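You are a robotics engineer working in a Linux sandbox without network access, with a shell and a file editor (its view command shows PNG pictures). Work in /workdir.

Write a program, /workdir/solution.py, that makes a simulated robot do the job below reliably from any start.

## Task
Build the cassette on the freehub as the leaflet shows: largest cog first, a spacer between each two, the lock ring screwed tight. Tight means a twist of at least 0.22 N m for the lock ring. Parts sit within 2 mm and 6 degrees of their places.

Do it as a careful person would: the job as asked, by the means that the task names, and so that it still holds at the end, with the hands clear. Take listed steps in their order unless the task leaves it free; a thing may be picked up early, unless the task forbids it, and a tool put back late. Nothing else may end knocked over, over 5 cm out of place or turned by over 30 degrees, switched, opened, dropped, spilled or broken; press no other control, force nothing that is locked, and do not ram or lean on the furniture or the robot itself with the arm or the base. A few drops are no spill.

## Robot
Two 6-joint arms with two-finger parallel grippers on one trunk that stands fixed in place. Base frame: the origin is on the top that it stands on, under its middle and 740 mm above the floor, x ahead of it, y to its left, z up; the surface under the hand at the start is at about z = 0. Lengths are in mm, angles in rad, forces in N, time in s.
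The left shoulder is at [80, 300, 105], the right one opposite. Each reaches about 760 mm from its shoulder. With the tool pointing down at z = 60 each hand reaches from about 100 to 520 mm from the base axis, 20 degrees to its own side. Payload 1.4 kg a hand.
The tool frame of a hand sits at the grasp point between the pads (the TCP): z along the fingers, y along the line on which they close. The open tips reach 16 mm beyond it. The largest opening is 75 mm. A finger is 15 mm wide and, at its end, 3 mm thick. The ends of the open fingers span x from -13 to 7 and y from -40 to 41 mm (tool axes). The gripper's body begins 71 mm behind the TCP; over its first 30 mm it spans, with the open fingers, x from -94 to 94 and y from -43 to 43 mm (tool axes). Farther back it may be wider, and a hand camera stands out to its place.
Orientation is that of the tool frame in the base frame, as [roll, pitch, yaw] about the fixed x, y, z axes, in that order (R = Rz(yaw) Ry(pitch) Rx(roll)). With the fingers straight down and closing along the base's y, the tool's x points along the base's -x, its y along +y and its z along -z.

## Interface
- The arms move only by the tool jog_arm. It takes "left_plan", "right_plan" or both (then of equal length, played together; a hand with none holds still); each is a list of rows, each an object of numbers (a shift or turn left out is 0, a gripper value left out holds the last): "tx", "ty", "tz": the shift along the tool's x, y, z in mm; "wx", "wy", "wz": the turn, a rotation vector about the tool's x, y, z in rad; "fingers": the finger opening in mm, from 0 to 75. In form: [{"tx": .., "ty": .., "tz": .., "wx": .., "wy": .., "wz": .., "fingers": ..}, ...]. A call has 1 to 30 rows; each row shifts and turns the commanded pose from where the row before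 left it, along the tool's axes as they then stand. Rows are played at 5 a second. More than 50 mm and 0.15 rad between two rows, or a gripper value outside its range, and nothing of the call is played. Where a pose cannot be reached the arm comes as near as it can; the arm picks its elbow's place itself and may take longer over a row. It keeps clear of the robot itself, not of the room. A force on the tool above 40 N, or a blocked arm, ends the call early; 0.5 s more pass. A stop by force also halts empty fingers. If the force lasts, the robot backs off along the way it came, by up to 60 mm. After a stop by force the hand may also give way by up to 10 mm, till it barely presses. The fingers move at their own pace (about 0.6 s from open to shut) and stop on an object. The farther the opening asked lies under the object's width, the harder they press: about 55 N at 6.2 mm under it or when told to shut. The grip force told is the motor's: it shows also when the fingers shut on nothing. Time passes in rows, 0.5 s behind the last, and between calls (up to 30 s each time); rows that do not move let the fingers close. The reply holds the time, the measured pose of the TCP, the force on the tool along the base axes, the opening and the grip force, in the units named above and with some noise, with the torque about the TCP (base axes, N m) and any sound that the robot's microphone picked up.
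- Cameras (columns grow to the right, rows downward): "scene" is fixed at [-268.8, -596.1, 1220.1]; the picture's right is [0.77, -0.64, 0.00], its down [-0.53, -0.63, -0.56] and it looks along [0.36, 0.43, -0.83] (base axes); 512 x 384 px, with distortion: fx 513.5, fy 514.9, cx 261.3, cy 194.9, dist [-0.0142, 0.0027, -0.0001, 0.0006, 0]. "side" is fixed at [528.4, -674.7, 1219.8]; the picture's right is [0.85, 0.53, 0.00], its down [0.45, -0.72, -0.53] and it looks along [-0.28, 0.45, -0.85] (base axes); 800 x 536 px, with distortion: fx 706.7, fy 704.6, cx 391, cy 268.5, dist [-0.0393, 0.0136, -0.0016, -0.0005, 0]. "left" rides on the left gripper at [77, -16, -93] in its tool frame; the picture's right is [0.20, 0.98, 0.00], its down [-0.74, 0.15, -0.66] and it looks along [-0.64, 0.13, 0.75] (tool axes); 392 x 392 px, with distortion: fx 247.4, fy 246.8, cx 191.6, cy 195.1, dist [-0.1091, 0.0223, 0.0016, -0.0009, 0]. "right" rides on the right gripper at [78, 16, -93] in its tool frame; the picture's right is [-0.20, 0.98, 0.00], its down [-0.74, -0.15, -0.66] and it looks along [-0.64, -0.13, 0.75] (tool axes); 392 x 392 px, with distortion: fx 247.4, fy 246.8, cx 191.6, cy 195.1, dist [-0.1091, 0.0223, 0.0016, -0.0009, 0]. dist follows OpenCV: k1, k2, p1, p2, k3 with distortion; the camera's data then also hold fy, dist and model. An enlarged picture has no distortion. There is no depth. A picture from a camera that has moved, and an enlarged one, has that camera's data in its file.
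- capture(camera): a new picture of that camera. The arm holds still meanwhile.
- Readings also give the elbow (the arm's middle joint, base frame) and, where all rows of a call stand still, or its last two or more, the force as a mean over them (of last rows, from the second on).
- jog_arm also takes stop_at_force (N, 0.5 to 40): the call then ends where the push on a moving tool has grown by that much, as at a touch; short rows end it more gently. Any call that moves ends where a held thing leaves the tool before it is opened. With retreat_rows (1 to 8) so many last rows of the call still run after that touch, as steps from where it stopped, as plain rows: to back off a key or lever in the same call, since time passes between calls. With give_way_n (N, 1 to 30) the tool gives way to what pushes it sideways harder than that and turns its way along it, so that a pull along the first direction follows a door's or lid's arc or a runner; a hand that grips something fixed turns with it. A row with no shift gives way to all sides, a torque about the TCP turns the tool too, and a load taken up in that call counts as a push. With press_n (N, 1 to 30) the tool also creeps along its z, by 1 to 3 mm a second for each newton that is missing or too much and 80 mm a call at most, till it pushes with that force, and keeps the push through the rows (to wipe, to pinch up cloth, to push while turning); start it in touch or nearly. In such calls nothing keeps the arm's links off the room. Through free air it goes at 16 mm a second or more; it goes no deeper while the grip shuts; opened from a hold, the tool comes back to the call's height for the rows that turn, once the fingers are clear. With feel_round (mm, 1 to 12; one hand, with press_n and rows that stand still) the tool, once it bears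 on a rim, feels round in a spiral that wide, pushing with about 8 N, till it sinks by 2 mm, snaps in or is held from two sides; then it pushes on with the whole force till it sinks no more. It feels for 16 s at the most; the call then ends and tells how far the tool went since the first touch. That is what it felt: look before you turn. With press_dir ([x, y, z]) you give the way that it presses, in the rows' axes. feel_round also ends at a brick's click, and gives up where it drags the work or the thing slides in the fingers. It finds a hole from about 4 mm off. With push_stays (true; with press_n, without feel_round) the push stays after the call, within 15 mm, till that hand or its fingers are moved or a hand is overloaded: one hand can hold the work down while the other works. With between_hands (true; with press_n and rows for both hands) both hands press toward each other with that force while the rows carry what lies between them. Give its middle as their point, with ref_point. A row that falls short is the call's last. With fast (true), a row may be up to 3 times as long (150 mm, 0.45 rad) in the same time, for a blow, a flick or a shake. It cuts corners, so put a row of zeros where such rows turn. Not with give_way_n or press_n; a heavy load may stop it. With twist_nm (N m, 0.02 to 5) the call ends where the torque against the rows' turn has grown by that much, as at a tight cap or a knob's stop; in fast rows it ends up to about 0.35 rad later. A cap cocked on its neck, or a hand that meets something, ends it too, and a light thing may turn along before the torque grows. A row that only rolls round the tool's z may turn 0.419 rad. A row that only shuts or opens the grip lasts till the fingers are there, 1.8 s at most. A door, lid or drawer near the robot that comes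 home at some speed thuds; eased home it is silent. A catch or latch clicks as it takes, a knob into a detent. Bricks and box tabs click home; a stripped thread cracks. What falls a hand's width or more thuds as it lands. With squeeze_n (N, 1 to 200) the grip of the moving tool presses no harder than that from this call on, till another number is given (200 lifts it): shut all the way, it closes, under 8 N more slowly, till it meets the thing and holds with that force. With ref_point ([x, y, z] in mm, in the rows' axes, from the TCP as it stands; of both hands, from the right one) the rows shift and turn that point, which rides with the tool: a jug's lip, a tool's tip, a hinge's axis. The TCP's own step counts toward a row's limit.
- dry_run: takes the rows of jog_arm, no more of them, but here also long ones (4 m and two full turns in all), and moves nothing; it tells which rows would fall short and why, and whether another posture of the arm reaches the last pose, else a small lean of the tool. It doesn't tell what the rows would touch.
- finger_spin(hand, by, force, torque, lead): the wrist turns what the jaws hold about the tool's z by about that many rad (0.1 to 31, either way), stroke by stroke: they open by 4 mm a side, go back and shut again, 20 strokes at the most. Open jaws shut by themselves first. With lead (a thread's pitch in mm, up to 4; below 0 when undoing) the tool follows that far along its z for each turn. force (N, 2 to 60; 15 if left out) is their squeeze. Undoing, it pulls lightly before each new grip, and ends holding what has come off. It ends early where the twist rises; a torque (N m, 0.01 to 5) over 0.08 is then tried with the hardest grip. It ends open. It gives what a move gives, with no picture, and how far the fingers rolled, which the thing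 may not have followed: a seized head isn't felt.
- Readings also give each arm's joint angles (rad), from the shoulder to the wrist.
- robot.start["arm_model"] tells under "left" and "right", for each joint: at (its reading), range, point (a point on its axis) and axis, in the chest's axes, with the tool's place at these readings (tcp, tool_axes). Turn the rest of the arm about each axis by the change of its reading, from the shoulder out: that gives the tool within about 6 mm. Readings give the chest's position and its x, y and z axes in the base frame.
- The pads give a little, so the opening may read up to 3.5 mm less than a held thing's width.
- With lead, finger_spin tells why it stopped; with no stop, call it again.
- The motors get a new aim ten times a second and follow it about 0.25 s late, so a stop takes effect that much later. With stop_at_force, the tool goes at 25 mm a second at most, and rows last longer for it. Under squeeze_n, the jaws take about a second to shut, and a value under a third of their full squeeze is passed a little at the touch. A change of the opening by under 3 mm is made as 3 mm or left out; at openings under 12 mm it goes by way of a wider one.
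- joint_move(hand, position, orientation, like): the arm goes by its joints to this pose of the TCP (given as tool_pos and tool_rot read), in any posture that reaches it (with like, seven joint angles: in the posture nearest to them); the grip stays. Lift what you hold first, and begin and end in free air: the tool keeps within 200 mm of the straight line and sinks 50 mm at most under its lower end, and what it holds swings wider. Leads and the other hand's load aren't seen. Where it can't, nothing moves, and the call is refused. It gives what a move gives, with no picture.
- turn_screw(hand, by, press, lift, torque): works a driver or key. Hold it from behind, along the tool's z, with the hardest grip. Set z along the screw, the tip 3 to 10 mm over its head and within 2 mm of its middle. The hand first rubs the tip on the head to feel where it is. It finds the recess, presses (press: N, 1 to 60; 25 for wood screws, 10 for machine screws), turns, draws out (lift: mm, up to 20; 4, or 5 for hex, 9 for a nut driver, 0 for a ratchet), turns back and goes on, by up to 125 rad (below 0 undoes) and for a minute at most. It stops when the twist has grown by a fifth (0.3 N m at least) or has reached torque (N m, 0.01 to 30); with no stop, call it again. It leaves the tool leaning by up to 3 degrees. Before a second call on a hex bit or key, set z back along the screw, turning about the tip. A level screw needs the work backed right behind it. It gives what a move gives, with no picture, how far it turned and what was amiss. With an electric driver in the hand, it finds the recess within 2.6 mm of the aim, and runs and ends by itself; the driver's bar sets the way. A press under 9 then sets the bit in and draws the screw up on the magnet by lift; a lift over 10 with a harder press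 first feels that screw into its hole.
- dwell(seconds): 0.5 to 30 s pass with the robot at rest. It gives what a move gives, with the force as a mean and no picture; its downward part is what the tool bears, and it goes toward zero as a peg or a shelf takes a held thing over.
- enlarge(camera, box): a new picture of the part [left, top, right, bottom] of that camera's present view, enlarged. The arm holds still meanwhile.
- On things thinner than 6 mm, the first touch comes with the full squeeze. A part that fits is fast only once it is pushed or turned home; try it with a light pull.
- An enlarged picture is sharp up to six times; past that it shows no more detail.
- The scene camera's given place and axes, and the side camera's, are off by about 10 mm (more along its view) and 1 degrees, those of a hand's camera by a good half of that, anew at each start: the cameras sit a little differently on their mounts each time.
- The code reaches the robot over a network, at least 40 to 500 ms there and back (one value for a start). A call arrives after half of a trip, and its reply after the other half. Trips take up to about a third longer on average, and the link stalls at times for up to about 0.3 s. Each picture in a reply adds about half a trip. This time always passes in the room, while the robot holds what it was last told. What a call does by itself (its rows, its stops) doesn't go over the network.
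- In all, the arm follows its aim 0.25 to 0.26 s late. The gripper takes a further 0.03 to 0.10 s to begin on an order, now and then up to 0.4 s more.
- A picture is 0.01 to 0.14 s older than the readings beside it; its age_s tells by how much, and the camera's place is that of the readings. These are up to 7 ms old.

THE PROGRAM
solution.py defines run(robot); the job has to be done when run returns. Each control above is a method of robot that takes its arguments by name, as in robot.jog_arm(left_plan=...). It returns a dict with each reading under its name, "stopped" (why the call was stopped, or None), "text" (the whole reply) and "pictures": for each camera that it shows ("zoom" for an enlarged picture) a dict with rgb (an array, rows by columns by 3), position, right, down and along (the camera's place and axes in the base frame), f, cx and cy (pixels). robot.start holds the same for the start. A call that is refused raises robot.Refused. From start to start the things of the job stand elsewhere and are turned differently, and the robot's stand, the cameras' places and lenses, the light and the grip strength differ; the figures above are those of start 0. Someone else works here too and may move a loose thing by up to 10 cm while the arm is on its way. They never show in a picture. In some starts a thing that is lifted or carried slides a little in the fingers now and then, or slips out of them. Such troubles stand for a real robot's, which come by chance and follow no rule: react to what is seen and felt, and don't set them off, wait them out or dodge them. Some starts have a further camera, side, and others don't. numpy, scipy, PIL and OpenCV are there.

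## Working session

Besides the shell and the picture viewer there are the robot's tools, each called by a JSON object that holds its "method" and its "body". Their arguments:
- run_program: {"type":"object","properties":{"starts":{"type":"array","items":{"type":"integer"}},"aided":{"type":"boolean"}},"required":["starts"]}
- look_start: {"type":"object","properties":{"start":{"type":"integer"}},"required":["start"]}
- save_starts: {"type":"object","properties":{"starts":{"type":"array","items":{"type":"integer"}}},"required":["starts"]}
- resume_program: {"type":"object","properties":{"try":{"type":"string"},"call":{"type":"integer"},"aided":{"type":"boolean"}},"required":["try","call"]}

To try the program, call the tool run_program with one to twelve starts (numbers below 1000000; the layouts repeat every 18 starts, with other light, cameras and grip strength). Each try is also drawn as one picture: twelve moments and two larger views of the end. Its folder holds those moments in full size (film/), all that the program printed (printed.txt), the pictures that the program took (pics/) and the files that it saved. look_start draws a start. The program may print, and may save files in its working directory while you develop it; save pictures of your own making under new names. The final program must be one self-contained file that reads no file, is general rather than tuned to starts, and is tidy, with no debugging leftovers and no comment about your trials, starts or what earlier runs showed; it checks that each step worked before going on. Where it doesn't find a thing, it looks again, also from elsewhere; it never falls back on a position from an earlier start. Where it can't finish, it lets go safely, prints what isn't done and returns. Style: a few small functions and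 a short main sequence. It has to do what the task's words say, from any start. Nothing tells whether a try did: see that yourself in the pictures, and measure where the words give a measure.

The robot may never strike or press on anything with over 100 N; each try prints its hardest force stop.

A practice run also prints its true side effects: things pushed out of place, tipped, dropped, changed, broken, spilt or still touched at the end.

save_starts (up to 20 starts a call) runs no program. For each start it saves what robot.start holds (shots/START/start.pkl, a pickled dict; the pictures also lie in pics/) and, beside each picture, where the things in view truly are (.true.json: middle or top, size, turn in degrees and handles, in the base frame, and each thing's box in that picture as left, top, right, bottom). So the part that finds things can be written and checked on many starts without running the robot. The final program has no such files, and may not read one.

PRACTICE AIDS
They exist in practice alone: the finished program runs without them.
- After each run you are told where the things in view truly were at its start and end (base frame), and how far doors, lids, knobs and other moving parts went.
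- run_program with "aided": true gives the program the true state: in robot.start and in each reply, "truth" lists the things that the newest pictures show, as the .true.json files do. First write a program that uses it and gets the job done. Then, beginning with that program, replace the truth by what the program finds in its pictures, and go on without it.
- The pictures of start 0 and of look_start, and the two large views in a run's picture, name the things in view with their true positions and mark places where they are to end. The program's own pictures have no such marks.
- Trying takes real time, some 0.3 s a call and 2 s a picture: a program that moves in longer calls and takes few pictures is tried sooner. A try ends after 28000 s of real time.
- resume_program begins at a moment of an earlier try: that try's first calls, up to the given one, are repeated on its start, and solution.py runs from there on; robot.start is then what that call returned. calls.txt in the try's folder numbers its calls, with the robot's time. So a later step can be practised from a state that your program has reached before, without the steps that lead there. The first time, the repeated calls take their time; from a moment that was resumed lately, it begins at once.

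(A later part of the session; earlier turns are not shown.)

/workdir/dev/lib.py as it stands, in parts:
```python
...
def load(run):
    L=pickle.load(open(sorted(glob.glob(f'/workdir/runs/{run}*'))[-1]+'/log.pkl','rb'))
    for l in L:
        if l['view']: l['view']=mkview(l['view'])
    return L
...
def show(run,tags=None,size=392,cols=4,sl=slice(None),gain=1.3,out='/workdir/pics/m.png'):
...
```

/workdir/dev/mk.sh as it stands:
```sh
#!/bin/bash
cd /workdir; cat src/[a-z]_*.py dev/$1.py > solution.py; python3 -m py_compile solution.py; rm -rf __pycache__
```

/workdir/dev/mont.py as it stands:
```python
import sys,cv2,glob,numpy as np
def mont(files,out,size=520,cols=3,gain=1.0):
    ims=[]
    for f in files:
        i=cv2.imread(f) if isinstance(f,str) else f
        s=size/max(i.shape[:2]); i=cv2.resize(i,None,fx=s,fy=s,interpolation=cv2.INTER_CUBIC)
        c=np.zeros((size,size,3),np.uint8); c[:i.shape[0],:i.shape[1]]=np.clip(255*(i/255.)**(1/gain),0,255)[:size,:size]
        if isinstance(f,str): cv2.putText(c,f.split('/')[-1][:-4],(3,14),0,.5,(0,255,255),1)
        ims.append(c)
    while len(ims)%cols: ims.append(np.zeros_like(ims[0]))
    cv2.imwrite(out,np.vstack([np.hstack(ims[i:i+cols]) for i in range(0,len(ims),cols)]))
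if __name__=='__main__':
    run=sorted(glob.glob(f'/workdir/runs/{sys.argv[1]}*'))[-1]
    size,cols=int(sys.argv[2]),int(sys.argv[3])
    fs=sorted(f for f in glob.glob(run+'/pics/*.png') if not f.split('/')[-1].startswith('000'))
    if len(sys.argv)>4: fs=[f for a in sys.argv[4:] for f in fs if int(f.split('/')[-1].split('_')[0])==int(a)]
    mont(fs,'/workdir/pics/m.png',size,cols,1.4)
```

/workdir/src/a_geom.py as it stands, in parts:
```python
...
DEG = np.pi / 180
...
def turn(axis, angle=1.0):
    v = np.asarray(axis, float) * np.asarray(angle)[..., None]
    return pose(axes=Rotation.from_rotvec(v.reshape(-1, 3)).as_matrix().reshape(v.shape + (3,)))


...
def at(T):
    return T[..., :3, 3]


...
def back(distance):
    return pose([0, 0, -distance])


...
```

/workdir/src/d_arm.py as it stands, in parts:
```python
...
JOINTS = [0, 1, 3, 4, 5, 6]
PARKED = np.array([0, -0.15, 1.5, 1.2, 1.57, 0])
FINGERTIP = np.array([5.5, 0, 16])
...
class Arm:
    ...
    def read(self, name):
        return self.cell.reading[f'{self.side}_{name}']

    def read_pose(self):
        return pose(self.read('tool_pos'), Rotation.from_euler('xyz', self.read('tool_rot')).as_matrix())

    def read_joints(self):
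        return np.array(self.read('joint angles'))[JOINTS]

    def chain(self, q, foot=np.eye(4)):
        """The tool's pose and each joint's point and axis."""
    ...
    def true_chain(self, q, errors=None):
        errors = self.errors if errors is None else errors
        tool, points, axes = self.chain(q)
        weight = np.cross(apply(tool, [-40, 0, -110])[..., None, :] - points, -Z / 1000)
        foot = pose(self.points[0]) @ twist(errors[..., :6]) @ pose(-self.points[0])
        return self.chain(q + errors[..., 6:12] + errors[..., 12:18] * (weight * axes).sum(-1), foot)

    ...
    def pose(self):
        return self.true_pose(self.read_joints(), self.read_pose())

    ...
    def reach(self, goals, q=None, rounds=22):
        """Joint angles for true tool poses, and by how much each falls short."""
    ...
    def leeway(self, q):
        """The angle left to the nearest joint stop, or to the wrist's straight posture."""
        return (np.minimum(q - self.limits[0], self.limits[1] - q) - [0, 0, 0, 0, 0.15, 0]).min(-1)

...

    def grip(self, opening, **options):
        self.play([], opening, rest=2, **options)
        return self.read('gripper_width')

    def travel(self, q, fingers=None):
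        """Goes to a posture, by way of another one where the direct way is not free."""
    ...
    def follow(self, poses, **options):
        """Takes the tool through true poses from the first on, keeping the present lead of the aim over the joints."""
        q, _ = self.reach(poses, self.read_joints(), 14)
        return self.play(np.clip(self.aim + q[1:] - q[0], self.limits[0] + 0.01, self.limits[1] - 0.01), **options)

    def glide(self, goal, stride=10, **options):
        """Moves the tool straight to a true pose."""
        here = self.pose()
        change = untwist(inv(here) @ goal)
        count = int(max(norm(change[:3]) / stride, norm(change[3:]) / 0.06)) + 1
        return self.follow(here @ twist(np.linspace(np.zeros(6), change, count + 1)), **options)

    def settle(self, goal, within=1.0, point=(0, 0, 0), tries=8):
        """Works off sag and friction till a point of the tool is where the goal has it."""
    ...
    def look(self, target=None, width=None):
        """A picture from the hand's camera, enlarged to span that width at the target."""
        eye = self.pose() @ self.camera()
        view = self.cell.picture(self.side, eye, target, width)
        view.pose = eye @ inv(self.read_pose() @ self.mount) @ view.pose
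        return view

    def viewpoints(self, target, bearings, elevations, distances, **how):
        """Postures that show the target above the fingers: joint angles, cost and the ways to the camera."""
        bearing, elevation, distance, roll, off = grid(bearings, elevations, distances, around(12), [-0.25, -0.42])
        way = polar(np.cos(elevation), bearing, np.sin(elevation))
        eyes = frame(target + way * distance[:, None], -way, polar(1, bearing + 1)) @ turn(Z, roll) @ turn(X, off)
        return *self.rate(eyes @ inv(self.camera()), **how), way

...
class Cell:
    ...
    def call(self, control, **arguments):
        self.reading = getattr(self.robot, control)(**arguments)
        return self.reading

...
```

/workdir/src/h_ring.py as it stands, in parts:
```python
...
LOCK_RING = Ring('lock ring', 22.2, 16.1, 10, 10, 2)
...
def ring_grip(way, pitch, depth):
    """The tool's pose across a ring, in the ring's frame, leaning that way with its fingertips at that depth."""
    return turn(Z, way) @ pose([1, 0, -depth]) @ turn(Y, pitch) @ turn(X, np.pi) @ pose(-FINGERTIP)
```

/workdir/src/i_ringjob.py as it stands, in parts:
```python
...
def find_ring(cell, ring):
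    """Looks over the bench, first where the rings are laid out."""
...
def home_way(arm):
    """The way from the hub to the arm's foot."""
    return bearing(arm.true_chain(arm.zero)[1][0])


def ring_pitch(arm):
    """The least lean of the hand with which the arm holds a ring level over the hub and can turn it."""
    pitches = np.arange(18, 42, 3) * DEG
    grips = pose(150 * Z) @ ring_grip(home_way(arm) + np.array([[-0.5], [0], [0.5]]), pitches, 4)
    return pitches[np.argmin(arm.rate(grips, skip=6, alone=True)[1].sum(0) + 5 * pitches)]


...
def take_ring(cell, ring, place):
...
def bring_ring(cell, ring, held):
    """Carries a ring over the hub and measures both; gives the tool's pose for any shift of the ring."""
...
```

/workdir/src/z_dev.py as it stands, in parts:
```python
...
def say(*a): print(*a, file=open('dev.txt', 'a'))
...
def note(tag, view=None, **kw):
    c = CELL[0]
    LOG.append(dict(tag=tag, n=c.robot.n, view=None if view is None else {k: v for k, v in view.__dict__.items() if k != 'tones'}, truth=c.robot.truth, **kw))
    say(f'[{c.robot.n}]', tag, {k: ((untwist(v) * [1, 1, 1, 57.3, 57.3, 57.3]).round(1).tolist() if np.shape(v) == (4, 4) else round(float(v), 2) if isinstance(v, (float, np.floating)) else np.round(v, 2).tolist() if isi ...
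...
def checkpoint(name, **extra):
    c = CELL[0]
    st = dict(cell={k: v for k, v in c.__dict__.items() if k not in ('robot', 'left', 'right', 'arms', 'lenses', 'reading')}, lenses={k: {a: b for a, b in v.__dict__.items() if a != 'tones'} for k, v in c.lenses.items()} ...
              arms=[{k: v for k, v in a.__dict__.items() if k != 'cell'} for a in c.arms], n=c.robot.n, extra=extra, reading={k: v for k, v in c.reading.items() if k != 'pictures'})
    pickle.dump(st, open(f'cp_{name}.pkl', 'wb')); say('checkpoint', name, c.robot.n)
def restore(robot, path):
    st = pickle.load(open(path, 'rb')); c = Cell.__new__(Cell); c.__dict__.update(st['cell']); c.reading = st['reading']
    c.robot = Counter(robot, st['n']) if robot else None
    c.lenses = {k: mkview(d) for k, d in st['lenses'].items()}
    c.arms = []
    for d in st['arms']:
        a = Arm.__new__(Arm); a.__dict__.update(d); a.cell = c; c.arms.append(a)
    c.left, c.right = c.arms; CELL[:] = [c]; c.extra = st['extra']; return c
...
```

```bash
cd /workdir; cat src/h_ring.py src/i_ringjob.py src/z_dev.py; for f in x6 x7 x8; do echo "--- $f"; cat dev/$f.py; done; cat dev/lib.py
```

```text
# ---------------------------------------------------------------- rings

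class Ring:
    """A kind of ring: its sizes, the height of its straight wall, and how far the fingertips go below its middle."""

    def __init__(self, name, outer, inner, height, wall, depth):
        self.name, self.outer, self.inner, self.height, self.wall, self.depth = name, outer, inner, height, wall, depth
        self.balls = np.c_[polar(outer - 4, around(8)), [7] * 8]

    def edges(self, _, eye):
        outer, inner, up = circle(self.outer, 0, 60), circle(self.inner, 0, 48), np.sign(eye[2]) * self.wall / 2 * Z
        near, far = (((eye - rim[:, 0]) * rim[:, 0]).sum(1) * sign > 0 for rim, sign in ((outer, 1), (inner, -1)))
        through = norm((inner[:, 0] + (eye - inner[:, 0]) * self.wall / abs(eye[2]))[:, :2], axis=1) < self.inner
        parts = [outer[~near] + up, outer[near] - up, inner[~far] + up, inner[through] - up]
        return np.vstack(parts + [outer[near] + up, inner[far] + up] * (self is LOCK_RING))

    def colour(self, view):
        bright, _, red = hues(view)
        return step(red - 0.9, 0.08) if self is SPACER else step(-0.3 - bright, 0.2) * step(0.8 - red, 0.08)


SPACER = Ring('spacer', 21.5, 17.7, 3.6, 2.9, 4.5)
LOCK_RING = Ring('lock ring', 22.2, 16.1, 10, 10, 2)


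def score_ring(view, ring, places):
    """How well a ring's colour shows on its wall, and not round it, at each of many poses."""
    colour, angles = ring.colour(view), around(24)
    eye = apply(inv(places[len(places) // 2]), at(view.pose))
    rise = ring.height / 2 * np.sign(eye[2]) * np.tanh(-4 * polar(1, angles) @ unit(eye))

    def mean(points):
        pixels = view.pixels(apply(places, points))
        return (sample(colour, pixels) * view.holds(pixels)).mean(1)

    return mean(polar((ring.outer + ring.inner) / 2, angles, rise / 2)) - mean(polar(ring.outer + 2.5, angles, rise))


def spot_ring(view, ring, places):
    """Finds a ring among the given poses; gives its pose, the share of edges that match and its colour's score."""
    for tilts in (turn(vec(*grid([-0.2, 0, 0.2], [-0.2, 0, 0.2]), 0)), None):
        middle = places[len(places) // 2]
        blur = max(0.8 * view.f[0] / norm(at(middle) - at(view.pose)), 1)
        pairs = ring.edges(None, apply(inv(middle), at(view.pose)))[::2]
        places = places[np.argsort(-score_ring(view, ring, places) - 2 * match(view, pairs, places, blur))[:300]]
        if tilts is not None:
            places = (places[:, None] @ tilts).reshape(-1, 4, 4)
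    T, share = best_fit(view, ring.edges, places[:40:4], [8, 8, 8, 0.2, 0.2, 1e-3],
                        [0.7, 0.7, 1, 0.05, 0.05, 0], (2 * blur + 3, blur + 2, 3, 2, 2))
    return T, share, score_ring(view, ring, T[None])[0]


def see_ring(arm, ring, guess, span, view=None):
    """Looks at a ring that is within span of the guess."""
    view = view or arm.look(at(guess), 2 * ring.outer + 2 * span + 20)
    across = frame(at(guess), at(guess) - at(view.pose), view.pose[:3, 1])[:3, :3]
    strides = np.arange(-span, span + 0.1, 1)
    T, share, score = spot_ring(view, ring, pose(vec(*grid(strides, strides, [-5, 0, 5])) @ across.T) @ guess)
    note('ring', view, _P=apply(T, ring.edges(T, apply(inv(T), at(view.pose)))[:, 0]), _guess=guess, _ring=ring.name, _span=span, T=T, off=inv(guess) @ T, score=score, share=share)
    return T if share > 0.45 and score > 0.2 else None


def ring_grip(way, pitch, depth):
    """The tool's pose across a ring, in the ring's frame, leaning that way with its fingertips at that depth."""
    return turn(Z, way) @ pose([1, 0, -depth]) @ turn(Y, pitch) @ turn(X, np.pi) @ pose(-FINGERTIP)


# ---------------------------------------------------------------- putting a ring on

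def find_ring(cell, ring):
    """Looks over the bench, first where the rings are laid out."""
    arm = cell.right
    for target in ([25, -275, 17], [25, -275, 17]):
        q, cost, way = arm.viewpoints(np.array(target), around(12), np.array([60, 70]) * DEG, [270], opening=75)
        arm.travel(q[np.argmin(cost + way[:, 0])], fingers=75)
        view = arm.look(np.array(target), 300)
        places = pose(target + vec(*grid(np.arange(-140, 141, 2), np.arange(-160, 161, 2)), 0))
        places = places[view.holds(view.pixels(at(places)), 10) & (cell.distance(at(places) + 30 * Z) > 0)]
        T, share, score = spot_ring(view, ring, places)
        note('ring', view, _P=apply(T, ring.edges(T, apply(inv(T), at(view.pose)))[:, 0]), T=T, score=score, share=share)
        if share > 0.5 and score > 0.3:
            return T
    raise Trouble(f'no {ring.name} is to be seen')


def home_way(arm):
    """The way from the hub to the arm's foot."""
    return bearing(arm.true_chain(arm.zero)[1][0])


def ring_pitch(arm):
    """The least lean of the hand with which the arm holds a ring level over the hub and can turn it."""
    pitches = np.arange(18, 42, 3) * DEG
    grips = pose(150 * Z) @ ring_grip(home_way(arm) + np.array([[-0.5], [0], [0.5]]), pitches, 4)
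    return pitches[np.argmin(arm.rate(grips, skip=6, alone=True)[1].sum(0) + 5 * pitches)]


def level_frame(T):
    """The frame of a round part with its z upward and its x as near the bench's x as can be."""
    return frame(at(T), T[:3, 2] * np.sign(T[2, 2]), Y)


def take_ring(cell, ring, place):
    arm, pitch, opening = cell.right, ring_pitch(cell.right), 2 * ring.outer + 16
    ways = around(36)
    grips = level_frame(place) @ ring_grip(ways, pitch, ring.depth)
    q, cost = arm.rate(pose(30 * Z) @ grips, opening=opening, skip=6)
    cost = cost + arm.rate(grips, opening=opening, skip=6)[1] + 10 * np.cos(ways) ** 2
    way = ways[cost.argmin()]
    note('choice', way=way / DEG, pitch=pitch / DEG, cost=cost.min())
    arm.travel(q[cost.argmin()], fingers=opening)
    arm.settle(pose(22 * Z) @ grips[cost.argmin()], 2.5)
    place = see_ring(arm, ring, place, 10)
    if place is None:
        raise Trouble(f'the {ring.name} is not where it was')
    grip = level_frame(place) @ ring_grip(way, pitch, ring.depth)
    arm.settle(pose(10 * Z) @ grip, 1.2, FINGERTIP)
    miss = arm.settle(grip, 1, FINGERTIP, 4)
    held = inv(arm.pose()) @ level_frame(place)
    note('down', arm.look(at(place), 80), miss=miss, off=inv(place) @ arm.pose() @ inv(grip) @ place)
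    width = arm.grip(0)
    note('shut', arm.look(at(place), 80), w=width)
    if abs(width - 2 * ring.outer + 1) > 3:
        raise Trouble(f'the hand did not get hold of the {ring.name}')
    arm.glide(pose(40 * Z) @ arm.pose())
    carry(arm, held, ring.balls)
    return held


def bring_ring(cell, ring, held):
    """Carries a ring over the hub and measures both; gives the tool's pose for any shift of the ring."""
    arm, way = cell.right, home_way(cell.right)

    def tool(place):
        return pose(place) @ turn(Z, way - bearing(inv(held)[:3, 0])) @ inv(held)

    arm.travel(arm.rate(pose(160 * Z) @ turn(polar(1, way + np.pi / 2), 0.15) @ tool(0 * Z))[0])
    place = see_ring(arm, ring, arm.pose() @ held, 8)
    if place is None:
        raise Trouble(f'the {ring.name} is not to be seen in the hand')
    held = inv(arm.pose()) @ level_frame(place)
    fix = true_on_tip(arm)
    return (lambda place: inv(fix) @ tool(place)), held, fix


def add_spacer(cell):
    arm = cell.right
    held = take_ring(cell, SPACER, find_ring(cell, SPACER))
    tool, held, fix = bring_ring(cell, SPACER, held)
    report = lambda tag, **k: note(tag, arm.look(115 * Z, 80), loc=fix @ arm.pose() @ held, F=np.array(arm.read('contact_force')), **k)
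    arm.glide(tool(145 * Z))
    miss = arm.settle(tool(138 * Z), 0.8, at(held), 10)
    report('above', miss=miss)
    miss = arm.settle(tool(127.5 * Z), 0.7, at(held), 6)
    report('round', miss=miss)
    arm.glide(tool(max(cell.stack + 5, 112) * Z), 3, rest=1)
    report('low')
    arm.grip(2 * SPACER.outer + 12)
    arm.load = arm.load[:0]
    arm.glide(tool(145 * Z), 8)
    report('after')
    cell.stack += SPACER.height


import pickle, time, traceback
np.set_printoptions(precision=2, suppress=True, linewidth=200)
LOG = []
def say(*a): print(*a, file=open('dev.txt', 'a'))
CELL = []
def note(tag, view=None, **kw):
    c = CELL[0]
    LOG.append(dict(tag=tag, n=c.robot.n, view=None if view is None else {k: v for k, v in view.__dict__.items() if k != 'tones'}, truth=c.robot.truth, **kw))
    say(f'[{c.robot.n}]', tag, {k: ((untwist(v) * [1, 1, 1, 57.3, 57.3, 57.3]).round(1).tolist() if np.shape(v) == (4, 4) else round(float(v), 2) if isinstance(v, (float, np.floating)) else np.round(v, 2).tolist() if isinstance(v, np.ndarray) else v) for k, v in kw.items() if k[0] != '_'})
class Counter:
    def __init__(s, robot, n=0): s.r = robot; s.start = robot.start; s.n = n; s.Refused = robot.Refused; s.truth = robot.start.get('truth')
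    def __getattr__(s, name):
        def f(**kw):
            s.n += 1; r = getattr(s.r, name)(**kw)
            if r.get('truth'): s.truth = r['truth']
            if r.get('stopped'): print(f'[{s.n}] STOP', name, r['stopped'])
            return r
        return f
def checkpoint(name, **extra):
    c = CELL[0]
    st = dict(cell={k: v for k, v in c.__dict__.items() if k not in ('robot', 'left', 'right', 'arms', 'lenses', 'reading')}, lenses={k: {a: b for a, b in v.__dict__.items() if a != 'tones'} for k, v in c.lenses.items()},
              arms=[{k: v for k, v in a.__dict__.items() if k != 'cell'} for a in c.arms], n=c.robot.n, extra=extra, reading={k: v for k, v in c.reading.items() if k != 'pictures'})
    pickle.dump(st, open(f'cp_{name}.pkl', 'wb')); say('checkpoint', name, c.robot.n)
def restore(robot, path):
    st = pickle.load(open(path, 'rb')); c = Cell.__new__(Cell); c.__dict__.update(st['cell']); c.reading = st['reading']
    c.robot = Counter(robot, st['n']) if robot else None
    c.lenses = {k: mkview(d) for k, d in st['lenses'].items()}
    c.arms = []
    for d in st['arms']:
        a = Arm.__new__(Arm); a.__dict__.update(d); a.cell = c; c.arms.append(a)
    c.left, c.right = c.arms; CELL[:] = [c]; c.extra = st['extra']; return c
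def mkview(d):
    v = View.__new__(View); v.__dict__.update(d); v.tones = cv2.GaussianBlur(np.sqrt(v.rgb.astype(np.float32) / 255), (0, 0), 0.8); return v
def fresh(robot):
    c = Cell(Counter(robot)); CELL[:] = [c]; return c
def run(robot):
    try: experiment(robot)
    except Exception: print(traceback.format_exc()[-500:])
    finally: pickle.dump(LOG, open('log.pkl', 'wb'))
--- x6
def experiment(robot):
    c=fresh(robot); L,R=c.arms
    get_ready(c); c.ground=32; say('ribs',np.angle(c.ribs)/9/DEG%40, L.errors[2:6],R.errors[2:6],L.misfit,R.misfit); checkpoint('ready')
    add_cog(c,28); checkpoint('cog28')
    for tgt,el,d,w in((vec(25,-275,17),[60,75],[260],300),(vec(-20,-275,17),[75,85],[150],70),(vec(-20,-275,17),[30],[150],70),(vec(70,-350,17),[75,85],[150],70),(vec(70,-350,17),[30],[150],70),(vec(-20,-205,17),[45],[150],90)):
        q,cost,way=R.viewpoints(tgt,around(12),np.array(el)*DEG,d)
        R.travel(q[cost.argmin()],fingers=75); note('rings',R.look(tgt,w),cost=cost.min())
    R.travel(PARKED)
    for k in range(3):
        q=PARKED+np.random.default_rng(k).normal(size=6)*.15; T=R.chain(q)[0]; j=np.zeros(7); j[JOINTS]=q
        c.call('joint_move',hand='right',position=at(T).tolist(),orientation=Rotation.from_matrix(T[:3,:3]).as_euler('xyz').tolist(),like=j.tolist())
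        say('jm',(R.read_joints()-q)*1e3,c.reading['text'][:200]); R.sent,R.aim=T,q
        R.travel(PARKED); say('back',(R.read_joints()-PARKED)*1e3)
--- x7
def experiment(robot):
    c=restore(robot,'/workdir/runs/016_start15/cp_cog28.pkl'); L,R=c.arms
    for n in TEETH[1:]:
        L.travel(PARKED); add_spacer(c); R.travel(PARKED); checkpoint(f'before{n}')
        add_cog(c,n); checkpoint(f'cog{n}')
--- x8
def experiment(robot):
    c=restore(robot,'/workdir/runs/017_start15/cp_cog14.pkl'); L,R=c.arms; c.stack=122; c.rack=0
    q,cost,way=L.viewpoints(128*Z,np.arange(60,130,10)*DEG,np.array([8,14])*DEG,[190],opening=25); L.travel(q[cost.argmin()]); say(cost.min())
    note('side',L.look(125*Z,70))
    held=take_ring(c,LOCK_RING,find_ring(c,LOCK_RING))
    tool,held,fix=bring_ring(c,LOCK_RING,held)
    def report(tag,**k):
        note(tag,L.look(130*Z,70),loc=fix@R.pose()@held,aim=at(fix@R.true_chain(R.aim)[0]@held),F=np.array(R.read('contact_force')),M=np.array(R.read('wrist_torque')),w=R.read('gripper_width'),**k)
    R.glide(tool(148*Z)); miss=R.settle(tool(141*Z),.7,at(held),10); report('above',miss=miss); note('own',R.look(130*Z,70))
    checkpoint('lockabove',held=held,fix=fix,tool0=tool(0*Z))
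    R.glide(tool(134*Z),2,rest=2); report('down1')
    R.glide(tool(130*Z),2,rest=2); report('down2'); note('own',R.look(130*Z,70))
    def swing(a,**o):
        n=int(abs(a)/.08)+1; return R.follow(inv(fix)@turn(Z,np.linspace(0,a,n+1))@fix@R.pose(),rest=2,**o)
    swing(45*DEG); report('ccw')
    for k in range(3): swing(-30*DEG); report('cw'); say(c.reading['text'][-200:].split('\n')[-1])
    R.grip(56); report('open')
    for k in range(4):
        swing(90*DEG); z=at(fix@R.pose()@held)[2]; R.grip(0); report('regrip'); swing(-90*DEG,twist_nm=.4); report('cw'); R.grip(56)
    report('open')
import glob,pickle,json,sys,os
for _f in sorted(glob.glob('/workdir/src/[a-y]_*.py')): exec(compile(open(_f).read(),_f,'exec'),globals())
np.set_printoptions(precision=2,suppress=True,linewidth=200)
sys.path.insert(0,'/workdir/dev')
from mont import mont
def true_hub(s):
    d=json.load(open(f'/workdir/shots/{s%18}/pics/000_scene.true.json'))
    c=[t for t in d['things'] if t['name'].startswith('eighteen')][0]['centre']; return np.array([round(c[0]-50,-1),round(c[1]-145,-1),0])
def draw(v,*sets,k=2,gain=1.):
    im=cv2.resize(v.rgb[:,:,::-1],None,fx=k,fy=k,interpolation=cv2.INTER_CUBIC); im=(255*(im/255.)**(1/gain)).astype(np.uint8)
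    for P,c in zip(sets,[(0,0,255),(0,255,0),(255,0,255),(0,255,255),(255,255,0),(255,0,0)]*5):
        for u in v.pixels(np.reshape(P,(-1,3))): cv2.circle(im,tuple(np.clip(np.round((u+.5)*k-.5),-99,9999).astype(int).tolist()),1,c,-1)
    return im
exec(open('/workdir/src/z_dev.py').read().split('def run(')[0],globals())
def load(run):
    L=pickle.load(open(sorted(glob.glob(f'/workdir/runs/{run}*'))[-1]+'/log.pkl','rb'))
    for l in L:
        if l['view']: l['view']=mkview(l['view'])
    return L
class Fake:
    Refused=Exception
    def __init__(s,start): s.start=pickle.load(open(f'/workdir/shots/{start}/start.pkl','rb'))
def fake_cell(s):
    c=Cell(Fake(s)); h=true_hub(s)
    for a in c.arms:
        a.errors[:2]-=h[:2]; a.guess[:2]-=h[:2]; park(a)
    return c
def park(a,q=PARKED):
    j=np.zeros(7); j[JOINTS]=q; r=a.cell.reading; r[a.side+'_joint angles']=j; T=a.chain(q)[0]
    r[a.side+'_tool_pos']=at(T); r[a.side+'_tool_rot']=Rotation.from_matrix(T[:3,:3]).as_euler('xyz')
def show(run,tags=None,size=392,cols=4,sl=slice(None),gain=1.3,out='/workdir/pics/m.png'):
    ims=[]
    for l in [l for l in load(run) if l['view'] and (tags is None or l['tag'] in tags)][sl]:
        v=l['view']; S=[]
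        if l['tag']=='cog' and l.get('_T') is not None: S=[apply(l['_T'],cog_edges(l['teeth'])(None,apply(inv(l['_T']),at(v.pose)))[::2,0])]
        if l['tag']=='tip': S=[apply(l['T'],tip_edges(None,apply(inv(l['T']),at(v.pose)))[:,0])]
        if '_P' in l: S=[l['_P']]
        im=draw(v,*S,k=2 if S else 1,gain=gain); im=cv2.resize(im,(size,size),interpolation=cv2.INTER_AREA); cv2.putText(im,f"{l['n']} {l['tag']}",(3,14),0,.5,(0,255,255),1); ims.append(im)
    mont(ims,out,size,cols)
```

```bash
cd /workdir; cat runs/018_start15/dev.txt; cat runs/018_start15/printed.txt | head -30; tail -45 runs/018_start15/calls.txt | cut -c1-200
```

```text
0.000403438842705784
[565] side {}
[567] ring {'T': [76.3, -341.0, 17.3, -8.5, 11.3, -0.3], 'score': 0.68, 'share': 0.93}
[567] choice {'way': 260.0, 'pitch': 18.0, 'cost': 590.51}
[570] ring {'T': [72.8, -338.3, 19.4, -9.2, 11.9, -0.3], 'off': [-3.9, 2.4, 1.8, -0.7, 0.7, -0.0], 'score': 0.66, 'share': 0.71}
[577] down {'miss': 3.52, 'off': [-1.2, 0.8, -2.8, -0.0, 0.5, -0.1]}
[579] shut {'w': 43.4}
[582] ring {'T': [0.2, 1.8, 155.9, 10.2, -4.0, -25.1], 'off': [-1.7, 2.2, -0.1, 3.0, -0.4, 0.3], 'score': 0.63, 'share': 0.74}
[583] tip {'T': [0.0, 2.2, 70.9, -0.0, -0.0, -0.0], 'share': 0.35}
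[594] above {'loc': [0.2, 0.3, 140.7, -0.1, -0.1, 0.7], 'aim': [5.37, -13.84, 126.99], 'F': [-2.7, -1.2, 1.5], 'M': [0.22, -0.15, 0.12], 'w': 43.4, 'miss': 0.5}
[595] own {}
checkpoint lockabove 595
[597] down1 {'loc': [0.7, -1.1, 134.5, -0.5, -0.2, 0.6], 'aim': [4.94, -14.33, 120.31], 'F': [-0.8, 0.4, 4.8], 'M': [0.31, -0.19, 0.19], 'w': 43.4}
[599] down2 {'loc': [2.1, 0.3, 131.3, 0.0, -0.4, 0.4], 'aim': [4.13, -13.42, 115.64], 'F': [-0.7, 1.7, 7.8], 'M': [0.3, -0.1, 0.16], 'w': 43.4}
[600] own {}
[602] ccw {'loc': [-0.7, 8.3, 130.6, 3.1, 1.3, 35.3], 'aim': [3.37, -12.39, 115.93], 'F': [-1.8, 2.6, 3.6], 'M': [0.08, 0.64, -1.36], 'w': 43.1}
[604] cw {'loc': [3.6, 8.1, 130.4, 3.0, 0.0, 15.3], 'aim': [6.59, -16.88, 115.6], 'F': [0.9, 2.3, 7.8], 'M': [0.46, 0.47, 0.19], 'w': 43.1}
head pan, tilt: [0.049, 0.937]
[606] cw {'loc': [8.1, 5.1, 130.7, 2.8, -1.4, -15.5], 'aim': [10.13, -19.81, 115.72], 'F': [0.4, 2.8, 6.9], 'M': [0.42, 0.5, 0.08], 'w': 43.1}
head pan, tilt: [0.049, 0.937]
[608] cw {'loc': [10.2, 0.7, 130.4, 2.7, -3.3, -45.1], 'aim': [11.61, -24.78, 116.75], 'F': [-1.4, 1.5, 3.2], 'M': [0.15, 0.11, 0.08], 'w': 43.1}
head pan, tilt: [0.049, 0.937]
[610] open {'loc': [11.3, -4.8, 125.2, 0.8, -3.9, -45.8], 'aim': [11.61, -24.78, 116.75], 'F': [-0.7, 0.0, 1.7], 'M': [0.15, 0.04, 0.01], 'w': 56.1}
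[613] regrip {'loc': [26.2, -0.7, 125.9, -0.7, -5.8, 43.2], 'aim': [5.68, -7.81, 115.38], 'F': [2.2, 0.0, 4.0], 'M': [0.08, -0.02, -0.02], 'w': 0.0}
[615] cw {'loc': [8.6, -23.6, 124.6, -3.8, -4.2, -28.1], 'aim': [-20.29, -33.68, 118.15], 'F': [3.3, 1.2, 4.6], 'M': [0.03, -0.03, 0.04], 'w': 0.0}
[619] regrip {'loc': [25.9, -9.5, 126.5, -4.5, -3.9, 38.5], 'aim': [2.52, 12.83, 114.51], 'F': [3.3, -5.5, 0.9], 'M': [0.25, 0.03, 0.05], 'w': 0.0}
[621] cw {'loc': [17.5, -15.2, 126.0, -4.0, -2.5, -11.5], 'aim': [-34.45, -6.76, 117.97], 'F': [5.7, -0.6, 6.1], 'M': [0.05, -0.01, 0.02], 'w': 0.0}
[625] regrip {'loc': [11.5, -20.7, 126.7, -5.2, -1.9, -11.8], 'aim': [-51.4, 21.73, 118.99], 'F': [3.1, -2.5, 4.1], 'M': [-0.02, -0.11, -0.03], 'w': 0.0}
[627] cw {'loc': [11.5, -20.7, 126.7, -5.2, -1.9, -11.8], 'aim': [-104.28, 48.34, 135.28], 'F': [3.7, -3.3, 3.8], 'M': [0.01, -0.11, -0.04], 'w': 0.0}
[631] regrip {'loc': [8.1, -23.4, 126.6, -5.7, -1.1, -12.1], 'aim': [-119.06, 66.92, 134.29], 'F': [3.4, -3.8, 4.5], 'M': [0.0, -0.11, -0.02], 'w': 0.0}
[633] cw {'loc': [8.0, -23.4, 126.6, -5.7, -1.1, -12.1], 'aim': [-153.11, 122.78, 155.47], 'F': [3.6, -2.1, 4.6], 'M': [-0.03, -0.06, -0.04], 'w': 0.0}
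[635] open {'loc': [25.5, -43.7, 131.5, -8.9, -4.5, -14.2], 'aim': [-153.11, 122.78, 155.47], 'F': [8.1, -8.7, 5.7], 'M': [0.13, 0.03, -0.14], 'w': 54.9}
591 983.4 s jog_arm
592 984.2 s jog_arm
593 985.0 s jog_arm
594 985.1 s enlarge
595 985.2 s enlarge
596 987.0 s jog_arm
597 987.0 s enlarge
598 988.7 s jog_arm
599 988.7 s enlarge
600 988.8 s enlarge
601 991.9 s jog_arm
602 991.9 s enlarge
603 994.4 s jog_arm
604 994.4 s enlarge
605 996.8 s jog_arm
606 996.9 s enlarge
607 999.3 s jog_arm
608 999.4 s enlarge
609 1000.6 s jog_arm
610 1000.7 s enlarge
611 1005.7 s jog_arm
612 1007.1 s jog_arm
613 1007.2 s enlarge
614 1011.2 s jog_arm
615 1011.3 s enlarge
616 1012.7 s jog_arm
617 1016.5 s jog_arm
618 1017.8 s jog_arm
619 1017.9 s enlarge
620 1021.1 s jog_arm
621 1021.2 s enlarge
622 1022.6 s jog_arm
623 1023.4 s jog_arm
624 1024.8 s jog_arm
625 1024.8 s enlarge
626 1025.7 s jog_arm
627 1025.7 s enlarge
628 1027.2 s jog_arm
629 1027.9 s jog_arm
630 1029.1 s jog_arm
631 1029.2 s enlarge
632 1030.0 s jog_arm
633 1030.1 s enlarge
634 1031.5 s jog_arm
635 1031.5 s enlarge
```

```bash
cd /workdir; cat > dev/w1.py <<'E'
from lib import *
for f in ['016_start15/cp_ready','016_start15/cp_cog28']+['017_start15/cp_'+s for s in 'before24 cog24 before21 cog21 before18 cog18 before16 cog16 before14 cog14'.split()]+['018_start15/cp_lockabove']:
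    c=restore(None,f'/workdir/runs/{f}.pkl')
    print(f, *[ (a.side[0], ((a.aim-a.read_joints())*1e3).round(0), (at(a.sent)-at(a.read_pose())).round(1)) for a in c.arms])
E
cd dev; python3 w1.py; grep -h STOP ../runs/01[678]*/printed.txt; python3 -c "
import pickle
st=pickle.load(open('/workdir/runs/018_start15/cp_lockabove.pkl','rb')); print(st['reading']['text']); print(st['reading'].keys())"
```

```text
016_start15/cp_ready ('l', array([-10.,   7.,  -4.,   1., -13., -10.]), array([ 0.9,  1.2, -0.8])) ('r', array([ -7.,   2.,  -3.,   3., -10.,   7.]), array([ 0. , -0.1,  0.1]))
016_start15/cp_cog28 ('l', array([-1.,  5.,  4.,  6.,  5.,  6.]), array([-0.7,  1.5, -3.6])) ('r', array([ -0.,  -4.,   2., -26.,  -6.,  13.]), array([0. , 0.2, 2.8]))
017_start15/cp_before24 ('l', array([ 2., -3., -3., -1., 10., -3.]), array([-0.1,  1.3,  1.9])) ('r', array([ -9.,  -9.,   8.,   6., -10.,   0.]), array([-3.9, -0.8, -0.8]))
017_start15/cp_cog24 ('l', array([-3., 11., -5.,  8., -9.,  2.]), array([ 0.4, -0.2, -1. ])) ('r', array([ -3., -11., -17.,  31.,  -9., -18.]), array([ 1. , -0.3,  4.2]))
017_start15/cp_before21 ('l', array([ -2.,   0., -15.,  -3.,   6.,  -7.]), array([2. , 2. , 4.9])) ('r', array([-14.,  -5.,  -1.,  13., -17.,  -2.]), array([-3.6, -1.5,  0.6]))
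017_start15/cp_cog21 ('l', array([-3.,  5.,  2.,  6., -8.,  9.]), array([-0.5,  0.2, -1.4])) ('r', array([ -8.,  -3.,  -9.,  26., -12., -18.]), array([ 0.3, -1.5,  1.3]))
017_start15/cp_before18 ('l', array([-2., -7., -6.,  1.,  8., -2.]), array([-0.5,  1.7,  4.3])) ('r', array([-10., -10.,   8.,  10.,  -8.,   2.]), array([-4.9, -1.9, -0.6]))
017_start15/cp_cog18 ('l', array([ 2., -3.,  4., -5.,  5., 13.]), array([-0.2,  0.2, -1. ])) ('r', array([ -4.,  -8., -15.,  -1., -10.,   0.]), array([ 1.9, -0.5,  6. ]))
017_start15/cp_before16 ('l', array([-5., -7., -8., -1.,  8., -9.]), array([-0.1,  3.4,  4.9])) ('r', array([ -7.,   9., -20.,  13.,  -8.,   3.]), array([ 0.4, -0.5,  2.9]))
017_start15/cp_cog16 ('l', array([ -3.,   4.,   1.,   2., -11.,   4.]), array([ 0.1, -0.2,  0.3])) ('r', array([ -5., -17.,  -9.,  44., -13., -25.]), array([-2. , -1.4,  2. ]))
017_start15/cp_before14 ('l', array([  3., -10.,   3.,  -4.,  11.,  -3.]), array([-0.9,  1.3,  2.8])) ('r', array([-2., -5.,  6.,  4., -6.,  7.]), array([-2.4,  0.6, -1.1]))
017_start15/cp_cog14 ('l', array([-5.,  0.,  1.,  4., -9.,  6.]), array([-0.1,  0.6,  0.9])) ('r', array([ -0., -19., -14.,  57.,  -6., -28.]), array([-0.8, -0.6,  2.9]))
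018_start15/cp_lockabove ('l', array([  9., -11.,  -1., -42., -21.,  -2.]), array([ 0.4, -7.2, 10.9])) ('r', array([-10.,  30.,  10.,  26.,  52.,   9.]), array([  5.3, -13. , -14.4]))
clock: 985.0
left_tool_pos: [277.1, 71.5, 180.3]
left_tool_rot: [-2.723, 0.935, 2.499]
left_contact_force: [0.6, -0.6, -2.0]
left_wrist_torque: [-0.03, 0.18, -0.01]
left_gripper_width: 24.2
left_grasp_force: 1.2
left_joint angles: [0.574, -0.454, 0.0, 2.231, 0.449, 1.098, -0.045]
left_elbow: [-20.0, 352.1, 342.1]
right_tool_pos: [289.0, 10.7, 159.7]
right_tool_rot: [-3.106, 0.321, -2.142]
right_contact_force: [-2.7, -1.2, 1.5]
right_wrist_torque: [0.22, -0.15, 0.12]
right_gripper_width: 43.4
right_grasp_force: 60.2
right_joint angles: [0.949, 0.323, 0.0, 1.306, 1.192, 1.59, -0.047]
right_elbow: [120.1, -215.9, 354.9]
right joints allow a turn about the tool's z of: [2.094, -0.175]
chest position: [-0.1, -0.0, 105.0]
chest axes: [[1.0, 0.0, 0.0], [0.0, 1.0, 0.0], [0.0, 0.0, 1.0]]
head pan, tilt: [0.049, 0.937]
dict_keys(['stopped', 'text', 'clock', 'left_tool_pos', 'left_tool_rot', 'left_contact_force', 'left_wrist_torque', 'left_gripper_width', 'left_grasp_force', 'left_joint angles', 'left_elbow', 'right_tool_pos', 'right_tool_rot', 'right_contact_force', 'right_wrist_torque', 'right_gripper_width', 'right_grasp_force', 'right_joint angles', 'right_elbow', "right joints allow a turn about the tool's z of", 'chest position', 'chest axes', 'head pan, tilt'])
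```

```bash
cd /workdir; python3 - <<'E'
import re
p='src/d_arm.py'; s=open(p).read()
s=s.replace('''    def grip(self, opening, **options):''','''    def anchor(self, q):
        """Sets the aim outright: rows are only relative, and a stop leaves their origin unknown."""
        goal, like = self.chain(q)[0], np.insert(q, 2, 0)
        try:
            self.cell.call('joint_move', hand=self.side, position=at(goal).tolist(), like=like.tolist(),
                           orientation=Rotation.from_matrix(goal[:3, :3]).as_euler('xyz').tolist())
            self.sent, self.aim = goal, q
        except self.cell.robot.Refused as e:
            note('refused', why=str(e)[:200])

    def grip(self, opening, **options):''')
open(p,'w').write(s)
E
cat > dev/x9.py <<'E'
def experiment(robot):
    c=restore(robot,'/workdir/runs/017_start15/cp_cog14.pkl'); L,R=c.arms; c.stack=122; c.rack=0
    for a in c.arms: say('resume diff',(np.array(robot.start[a.side+'_joint angles'])[JOINTS]-a.read_joints())*1e3)
    def lead(t): say(t,*[((a.aim-a.read_joints())*1e3).round() for a in c.arms])
    q,cost,way=L.viewpoints(128*Z,np.arange(60,130,10)*DEG,np.array([8,14])*DEG,[190],opening=25); L.travel(q[cost.argmin()]); lead('travel')
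    L.anchor(L.aim); lead('anchor'); R.travel(PARKED); lead('park'); R.anchor(PARKED); lead('anchor')
    held=take_ring(c,LOCK_RING,find_ring(c,LOCK_RING)); lead('taken')
    tool,held,fix=bring_ring(c,LOCK_RING,held); lead('brought')
    def report(tag,pic=True,**k):
        note(tag,L.look(130*Z,70) if pic else None,loc=R.pose()@held,aim=at(R.true_chain(R.aim)[0]@held),F=np.array(R.read('contact_force')),M=np.array(R.read('wrist_torque')),w=R.read('gripper_width'),**k)
    R.glide(tool(148*Z)); miss=R.settle(tool(141*Z),.7,at(held),10); report('above',miss=miss)
    checkpoint('lockabove',held=held,fix=fix,tool0=tool(0*Z))
    R.glide(tool(129*Z),2,rest=2); report('down')
    pitch=max(ring_pitch(R),22*DEG); home=home_way(R); sweep=55*DEG
    ok=R.follow(turn(Z,np.linspace(0,-sweep,12))@tool(129*Z),rest=1,twist_nm=.4); report('first',ok=ok)
    R.grip(60); report('open')
    grips=pose(128*Z)@ring_grip(home+np.linspace(sweep,-sweep,20),pitch,2); held=inv(grips[0])@pose(128*Z)
    R.glide(grips[-1]); R.settle(grips[-1],2,FINGERTIP)
    for k in range(24):
        R.follow(grips[::-1]); miss=R.settle(grips[0],1.5,FINGERTIP,4)
        R.grip(0); report('regrip',False,miss=miss)
        ok=R.follow(grips,rest=1,twist_nm=.4); report('cw',k%3==0 or not ok,ok=ok)
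        if not ok: say(c.reading['text'][:400]); break
        R.grip(60)
    checkpoint('tight')
E
dev/mk.sh x9
```

```text
(no output)
```

{"method": "resume_program", "body": {"try": "017_start15", "call": 563}}

```text
start 15: the program ran to its end; ended at 1027 s after 64 calls; force stops 0; side effects: cs lockring is still touched; picture: runs/019_start15/film.png
truly, at the start (base frame, mm): twenty-eight tooth cog middle [340.0, 293.0, 65.0], turned 90.0 degrees; cog spacer middle [273.0, -210.0, 14.0], turned -94.0 degrees; twenty-four tooth cog middle [340.0, 193.0, 57.0], turned 90.0 degrees; cog spacer middle [270.0, -275.0, 17.0], turned -90.0 degrees; twenty-one tooth cog middle [340.0, 393.0, 50.0], turned 90.0 degrees; cog spacer middle [270.0, -350.0, 17.0], turned -90.0 degrees; eighteen tooth cog middle [339.0, 145.0, 44.0], turned 0.0 degrees; cog spacer middle [360.0, -201.0, 17.0], turned -87.0 degrees; sixteen tooth cog middle [339.0, 245.0, 40.0], turned 0.0 degrees; cog spacer middle [357.0, -275.0, 17.0], turned -89.0 degrees; fourteen tooth cog middle [338.0, 345.0, 36.0], turned 0.0 degrees; lock ring middle [366.0, -341.0, 18.0], turned -92.0 degrees; leaflet middle [557.0, 37.0, 133.0], turned -85.0 degrees; enamel mug middle [630.0, -580.0, 40.0], turned -76.0 degrees; small enamel tin middle [630.0, 580.0, 36.0], turned -110.0 degrees
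truly, at the end (base frame, mm): twenty-eight tooth cog middle [290.0, 0.0, 93.0], turned -172.0 degrees; cog spacer middle [290.0, 0.0, 118.0], turned -129.0 degrees; twenty-four tooth cog middle [290.0, 0.0, 99.0], turned -168.0 degrees; twenty-one tooth cog middle [289.0, -1.0, 104.0], turned -170.0 degrees; eighteen tooth cog middle [290.0, 0.0, 110.0], turned -170.0 degrees; sixteen tooth cog middle [289.0, 0.0, 115.0], turned -171.0 degrees; cog spacer middle [290.0, 0.0, 112.0], turned 44.0 degrees; fourteen tooth cog middle [289.0, -1.0, 121.0], turned -169.0 degrees; lock ring middle [290.0, 0.0, 132.0], turned -177.0 degrees; leaflet middle [557.0, 37.0, 133.0], turned -85.0 degrees
[626] STOP jog_arm stopped in row 9 (right hand): the torque grew by the amount asked; the commanded pose is now the measured one
```

```bash
cd /workdir; cat runs/019_start15/dev.txt; cd dev; python3 -c "
from lib import *
show('019',None,330,4,slice(-9,None))"
```

```text
resume diff [0. 0. 0. 0. 0. 0.]
resume diff [0. 1. 0. 0. 0. 0.]
travel [11. -6.  8. -8.  9. -5.] [ -0. -19. -14.  57.  -6. -28.]
anchor [ 7. -4.  5. -5.  9. -7.] [ -0. -19. -14.  57.  -6. -28.]
park [ 7. -4.  3. -3.  9. -7.] [  0.  11. -13.   6.   8.  -3.]
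anchor [ 7. -4.  3. -3.  9. -7.] [-2.  7. -8.  6.  6. -5.]
[570] ring {'T': [76.2, -340.7, 16.9, -8.8, 11.1, -0.2], 'score': 0.7, 'share': 0.92}
[570] choice {'way': 260.0, 'pitch': 18.0, 'cost': 550.92}
[574] ring {'T': [72.5, -338.6, 19.1, -9.1, 11.9, -0.3], 'off': [-4.1, 1.8, 1.7, -0.3, 0.7, -0.0], 'score': 0.66, 'share': 0.68}
[586] down {'miss': 0.85, 'off': [0.8, -0.1, 0.2, 0.1, -0.3, -0.1]}
[588] shut {'w': 43.4}
taken [ 5. -2. -1. -3.  9. -5.] [  0. -10. -20.  15.  -1.   4.]
[591] ring {'T': [1.9, -3.1, 156.2, 7.4, -3.2, -25.2], 'off': [0.0, -0.7, 0.1, 0.1, -0.1, 0.0], 'score': 0.71, 'share': 0.87}
[592] tip {'T': [0.5, 2.2, 71.4, -0.0, 0.0, -0.0], 'share': 0.3}
brought [ 5. -2. -1. -3.  9. -5.] [10. -6. -5. -3.  7. 13.]
[604] above {'loc': [0.2, 0.8, 140.8, 0.0, 0.1, 0.1], 'aim': [0.57, -8.03, 131.4], 'F': [-1.1, -0.1, 1.2], 'M': [0.15, -0.02, 0.03], 'w': 43.4, 'miss': 0.97}
checkpoint lockabove 604
[606] down {'loc': [0.6, 2.7, 133.6, 0.5, -0.0, 0.3], 'aim': [0.13, -9.11, 119.62], 'F': [0.7, 0.5, 6.3], 'M': [0.14, -0.08, 0.12], 'w': 43.4}
[608] first {'loc': [3.2, 0.1, 131.1, 0.6, -1.0, -53.3], 'aim': [0.37, -9.2, 120.22], 'F': [-0.9, -0.3, 4.0], 'M': [-0.38, 0.02, 0.04], 'w': 43.4, 'ok': True}
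[610] open {'loc': [1.6, -5.6, 127.6, -1.2, -0.7, -54.0], 'aim': [0.37, -9.2, 120.22], 'F': [-0.4, -0.2, 0.0], 'M': [0.01, 0.0, 0.03], 'w': 60.5}
[625] regrip {'loc': [-1.1, 6.3, 130.5, 1.2, 0.1, -0.1], 'aim': [-33.42, 41.46, 142.56], 'F': [0.1, -0.9, 0.5], 'M': [0.03, -0.09, 0.01], 'w': 43.4, 'miss': 7.47}
[627] cw {'loc': [1.8, 6.2, 130.4, 2.8, 0.3, -21.1], 'aim': [1.8, 6.12, 130.66], 'F': [-0.2, -0.3, 0.1], 'M': [-0.02, 0.06, -0.01], 'w': 43.4, 'ok': False}
clock: 1026.4
left_tool_pos: [286.1, 70.1, 188.0]
left_tool_rot: [-2.756, 0.989, 2.492]
left_contact_force: [0.0, 0.0, -1.1]
left_wrist_torque: [-0.02, 0.01, 0.0]
left_gripper_width: 23.9
left_grasp_force: 0.0
left_joint angles: [0.572, -0.464, 0.0, 2.236, 0.4, 1.122, -0.045]
left_elbow: [-22.0, 352.9, 341.1]
right_tool_pos: [290.9, 15.8, 153.2]
right_tool_rot: [-3.058, 0.465, -1.534]
right_contac
checkpoint tight 627
```

View /workdir/pics/m.png

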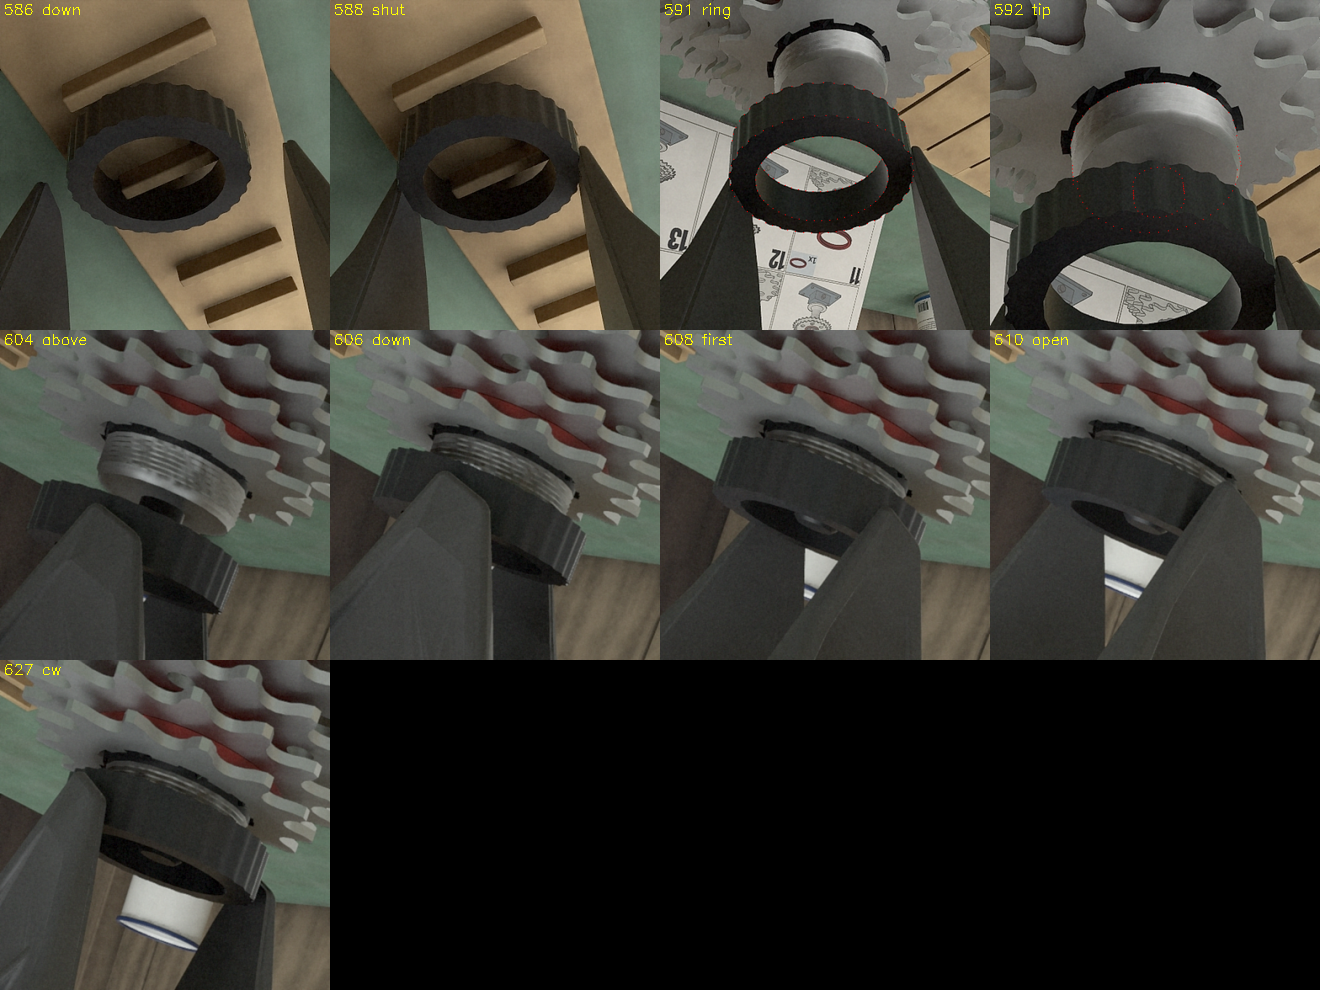

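```bash
cd /workdir; cat > dev/x9.py <<'E'
def experiment(robot):
    c=restore(robot,'/workdir/runs/019_start15/cp_lockabove.pkl'); L,R=c.arms; c.stack=122; c.rack=0
    held=c.extra['held']; tool=lambda p: pose(p)@c.extra['tool0']
    def lead(t): say(t,*[((a.aim-a.read_joints())*1e3).round() for a in c.arms])
    L.glide(L.pose()@back(60)); lead('backed')
    q,cost,way=L.viewpoints(128*Z,np.arange(90,150,10)*DEG,np.array([8,14])*DEG,[330],opening=25); L.travel(q[cost.argmin()]); lead('travel')
    def report(tag,pic=True,**k):
        note(tag,L.look(130*Z,70) if pic else None,loc=R.pose()@held,aim=at(R.true_chain(R.aim)[0]@held),F=np.array(R.read('contact_force')),M=np.array(R.read('wrist_torque')),w=R.read('gripper_width'),**k)
    report('now')
    miss=R.settle(tool(141*Z),.7,at(held),10); report('above',miss=miss)
    R.glide(tool(129*Z),2,rest=2); report('down')
    pitch=max(ring_pitch(R),22*DEG); home=home_way(R); sweep=55*DEG
    ok=R.follow(turn(Z,np.linspace(0,-sweep,12))@tool(129*Z),rest=1,twist_nm=.4); report('first',ok=ok)
    R.grip(60); report('open')
    grips=pose(128*Z)@ring_grip(home+np.linspace(sweep,-sweep,20),pitch,2); held=inv(grips[0])@pose(128*Z)
    say(R.leeway(R.reach(grips)[0]))
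    R.glide(grips[-1]); R.settle(grips[-1],2,FINGERTIP)
    for k in range(24):
        R.follow(grips[::-1]); miss=R.settle(grips[0],1.5,FINGERTIP,4)
        R.grip(0); report('regrip',False,miss=miss)
        ok=R.follow(grips,rest=1,twist_nm=.4); report('cw',k%3==0 or not ok,ok=ok)
        if not ok: break
        R.grip(60)
    checkpoint('tight')
E
dev/mk.sh x9
```

```text
(no output)
```

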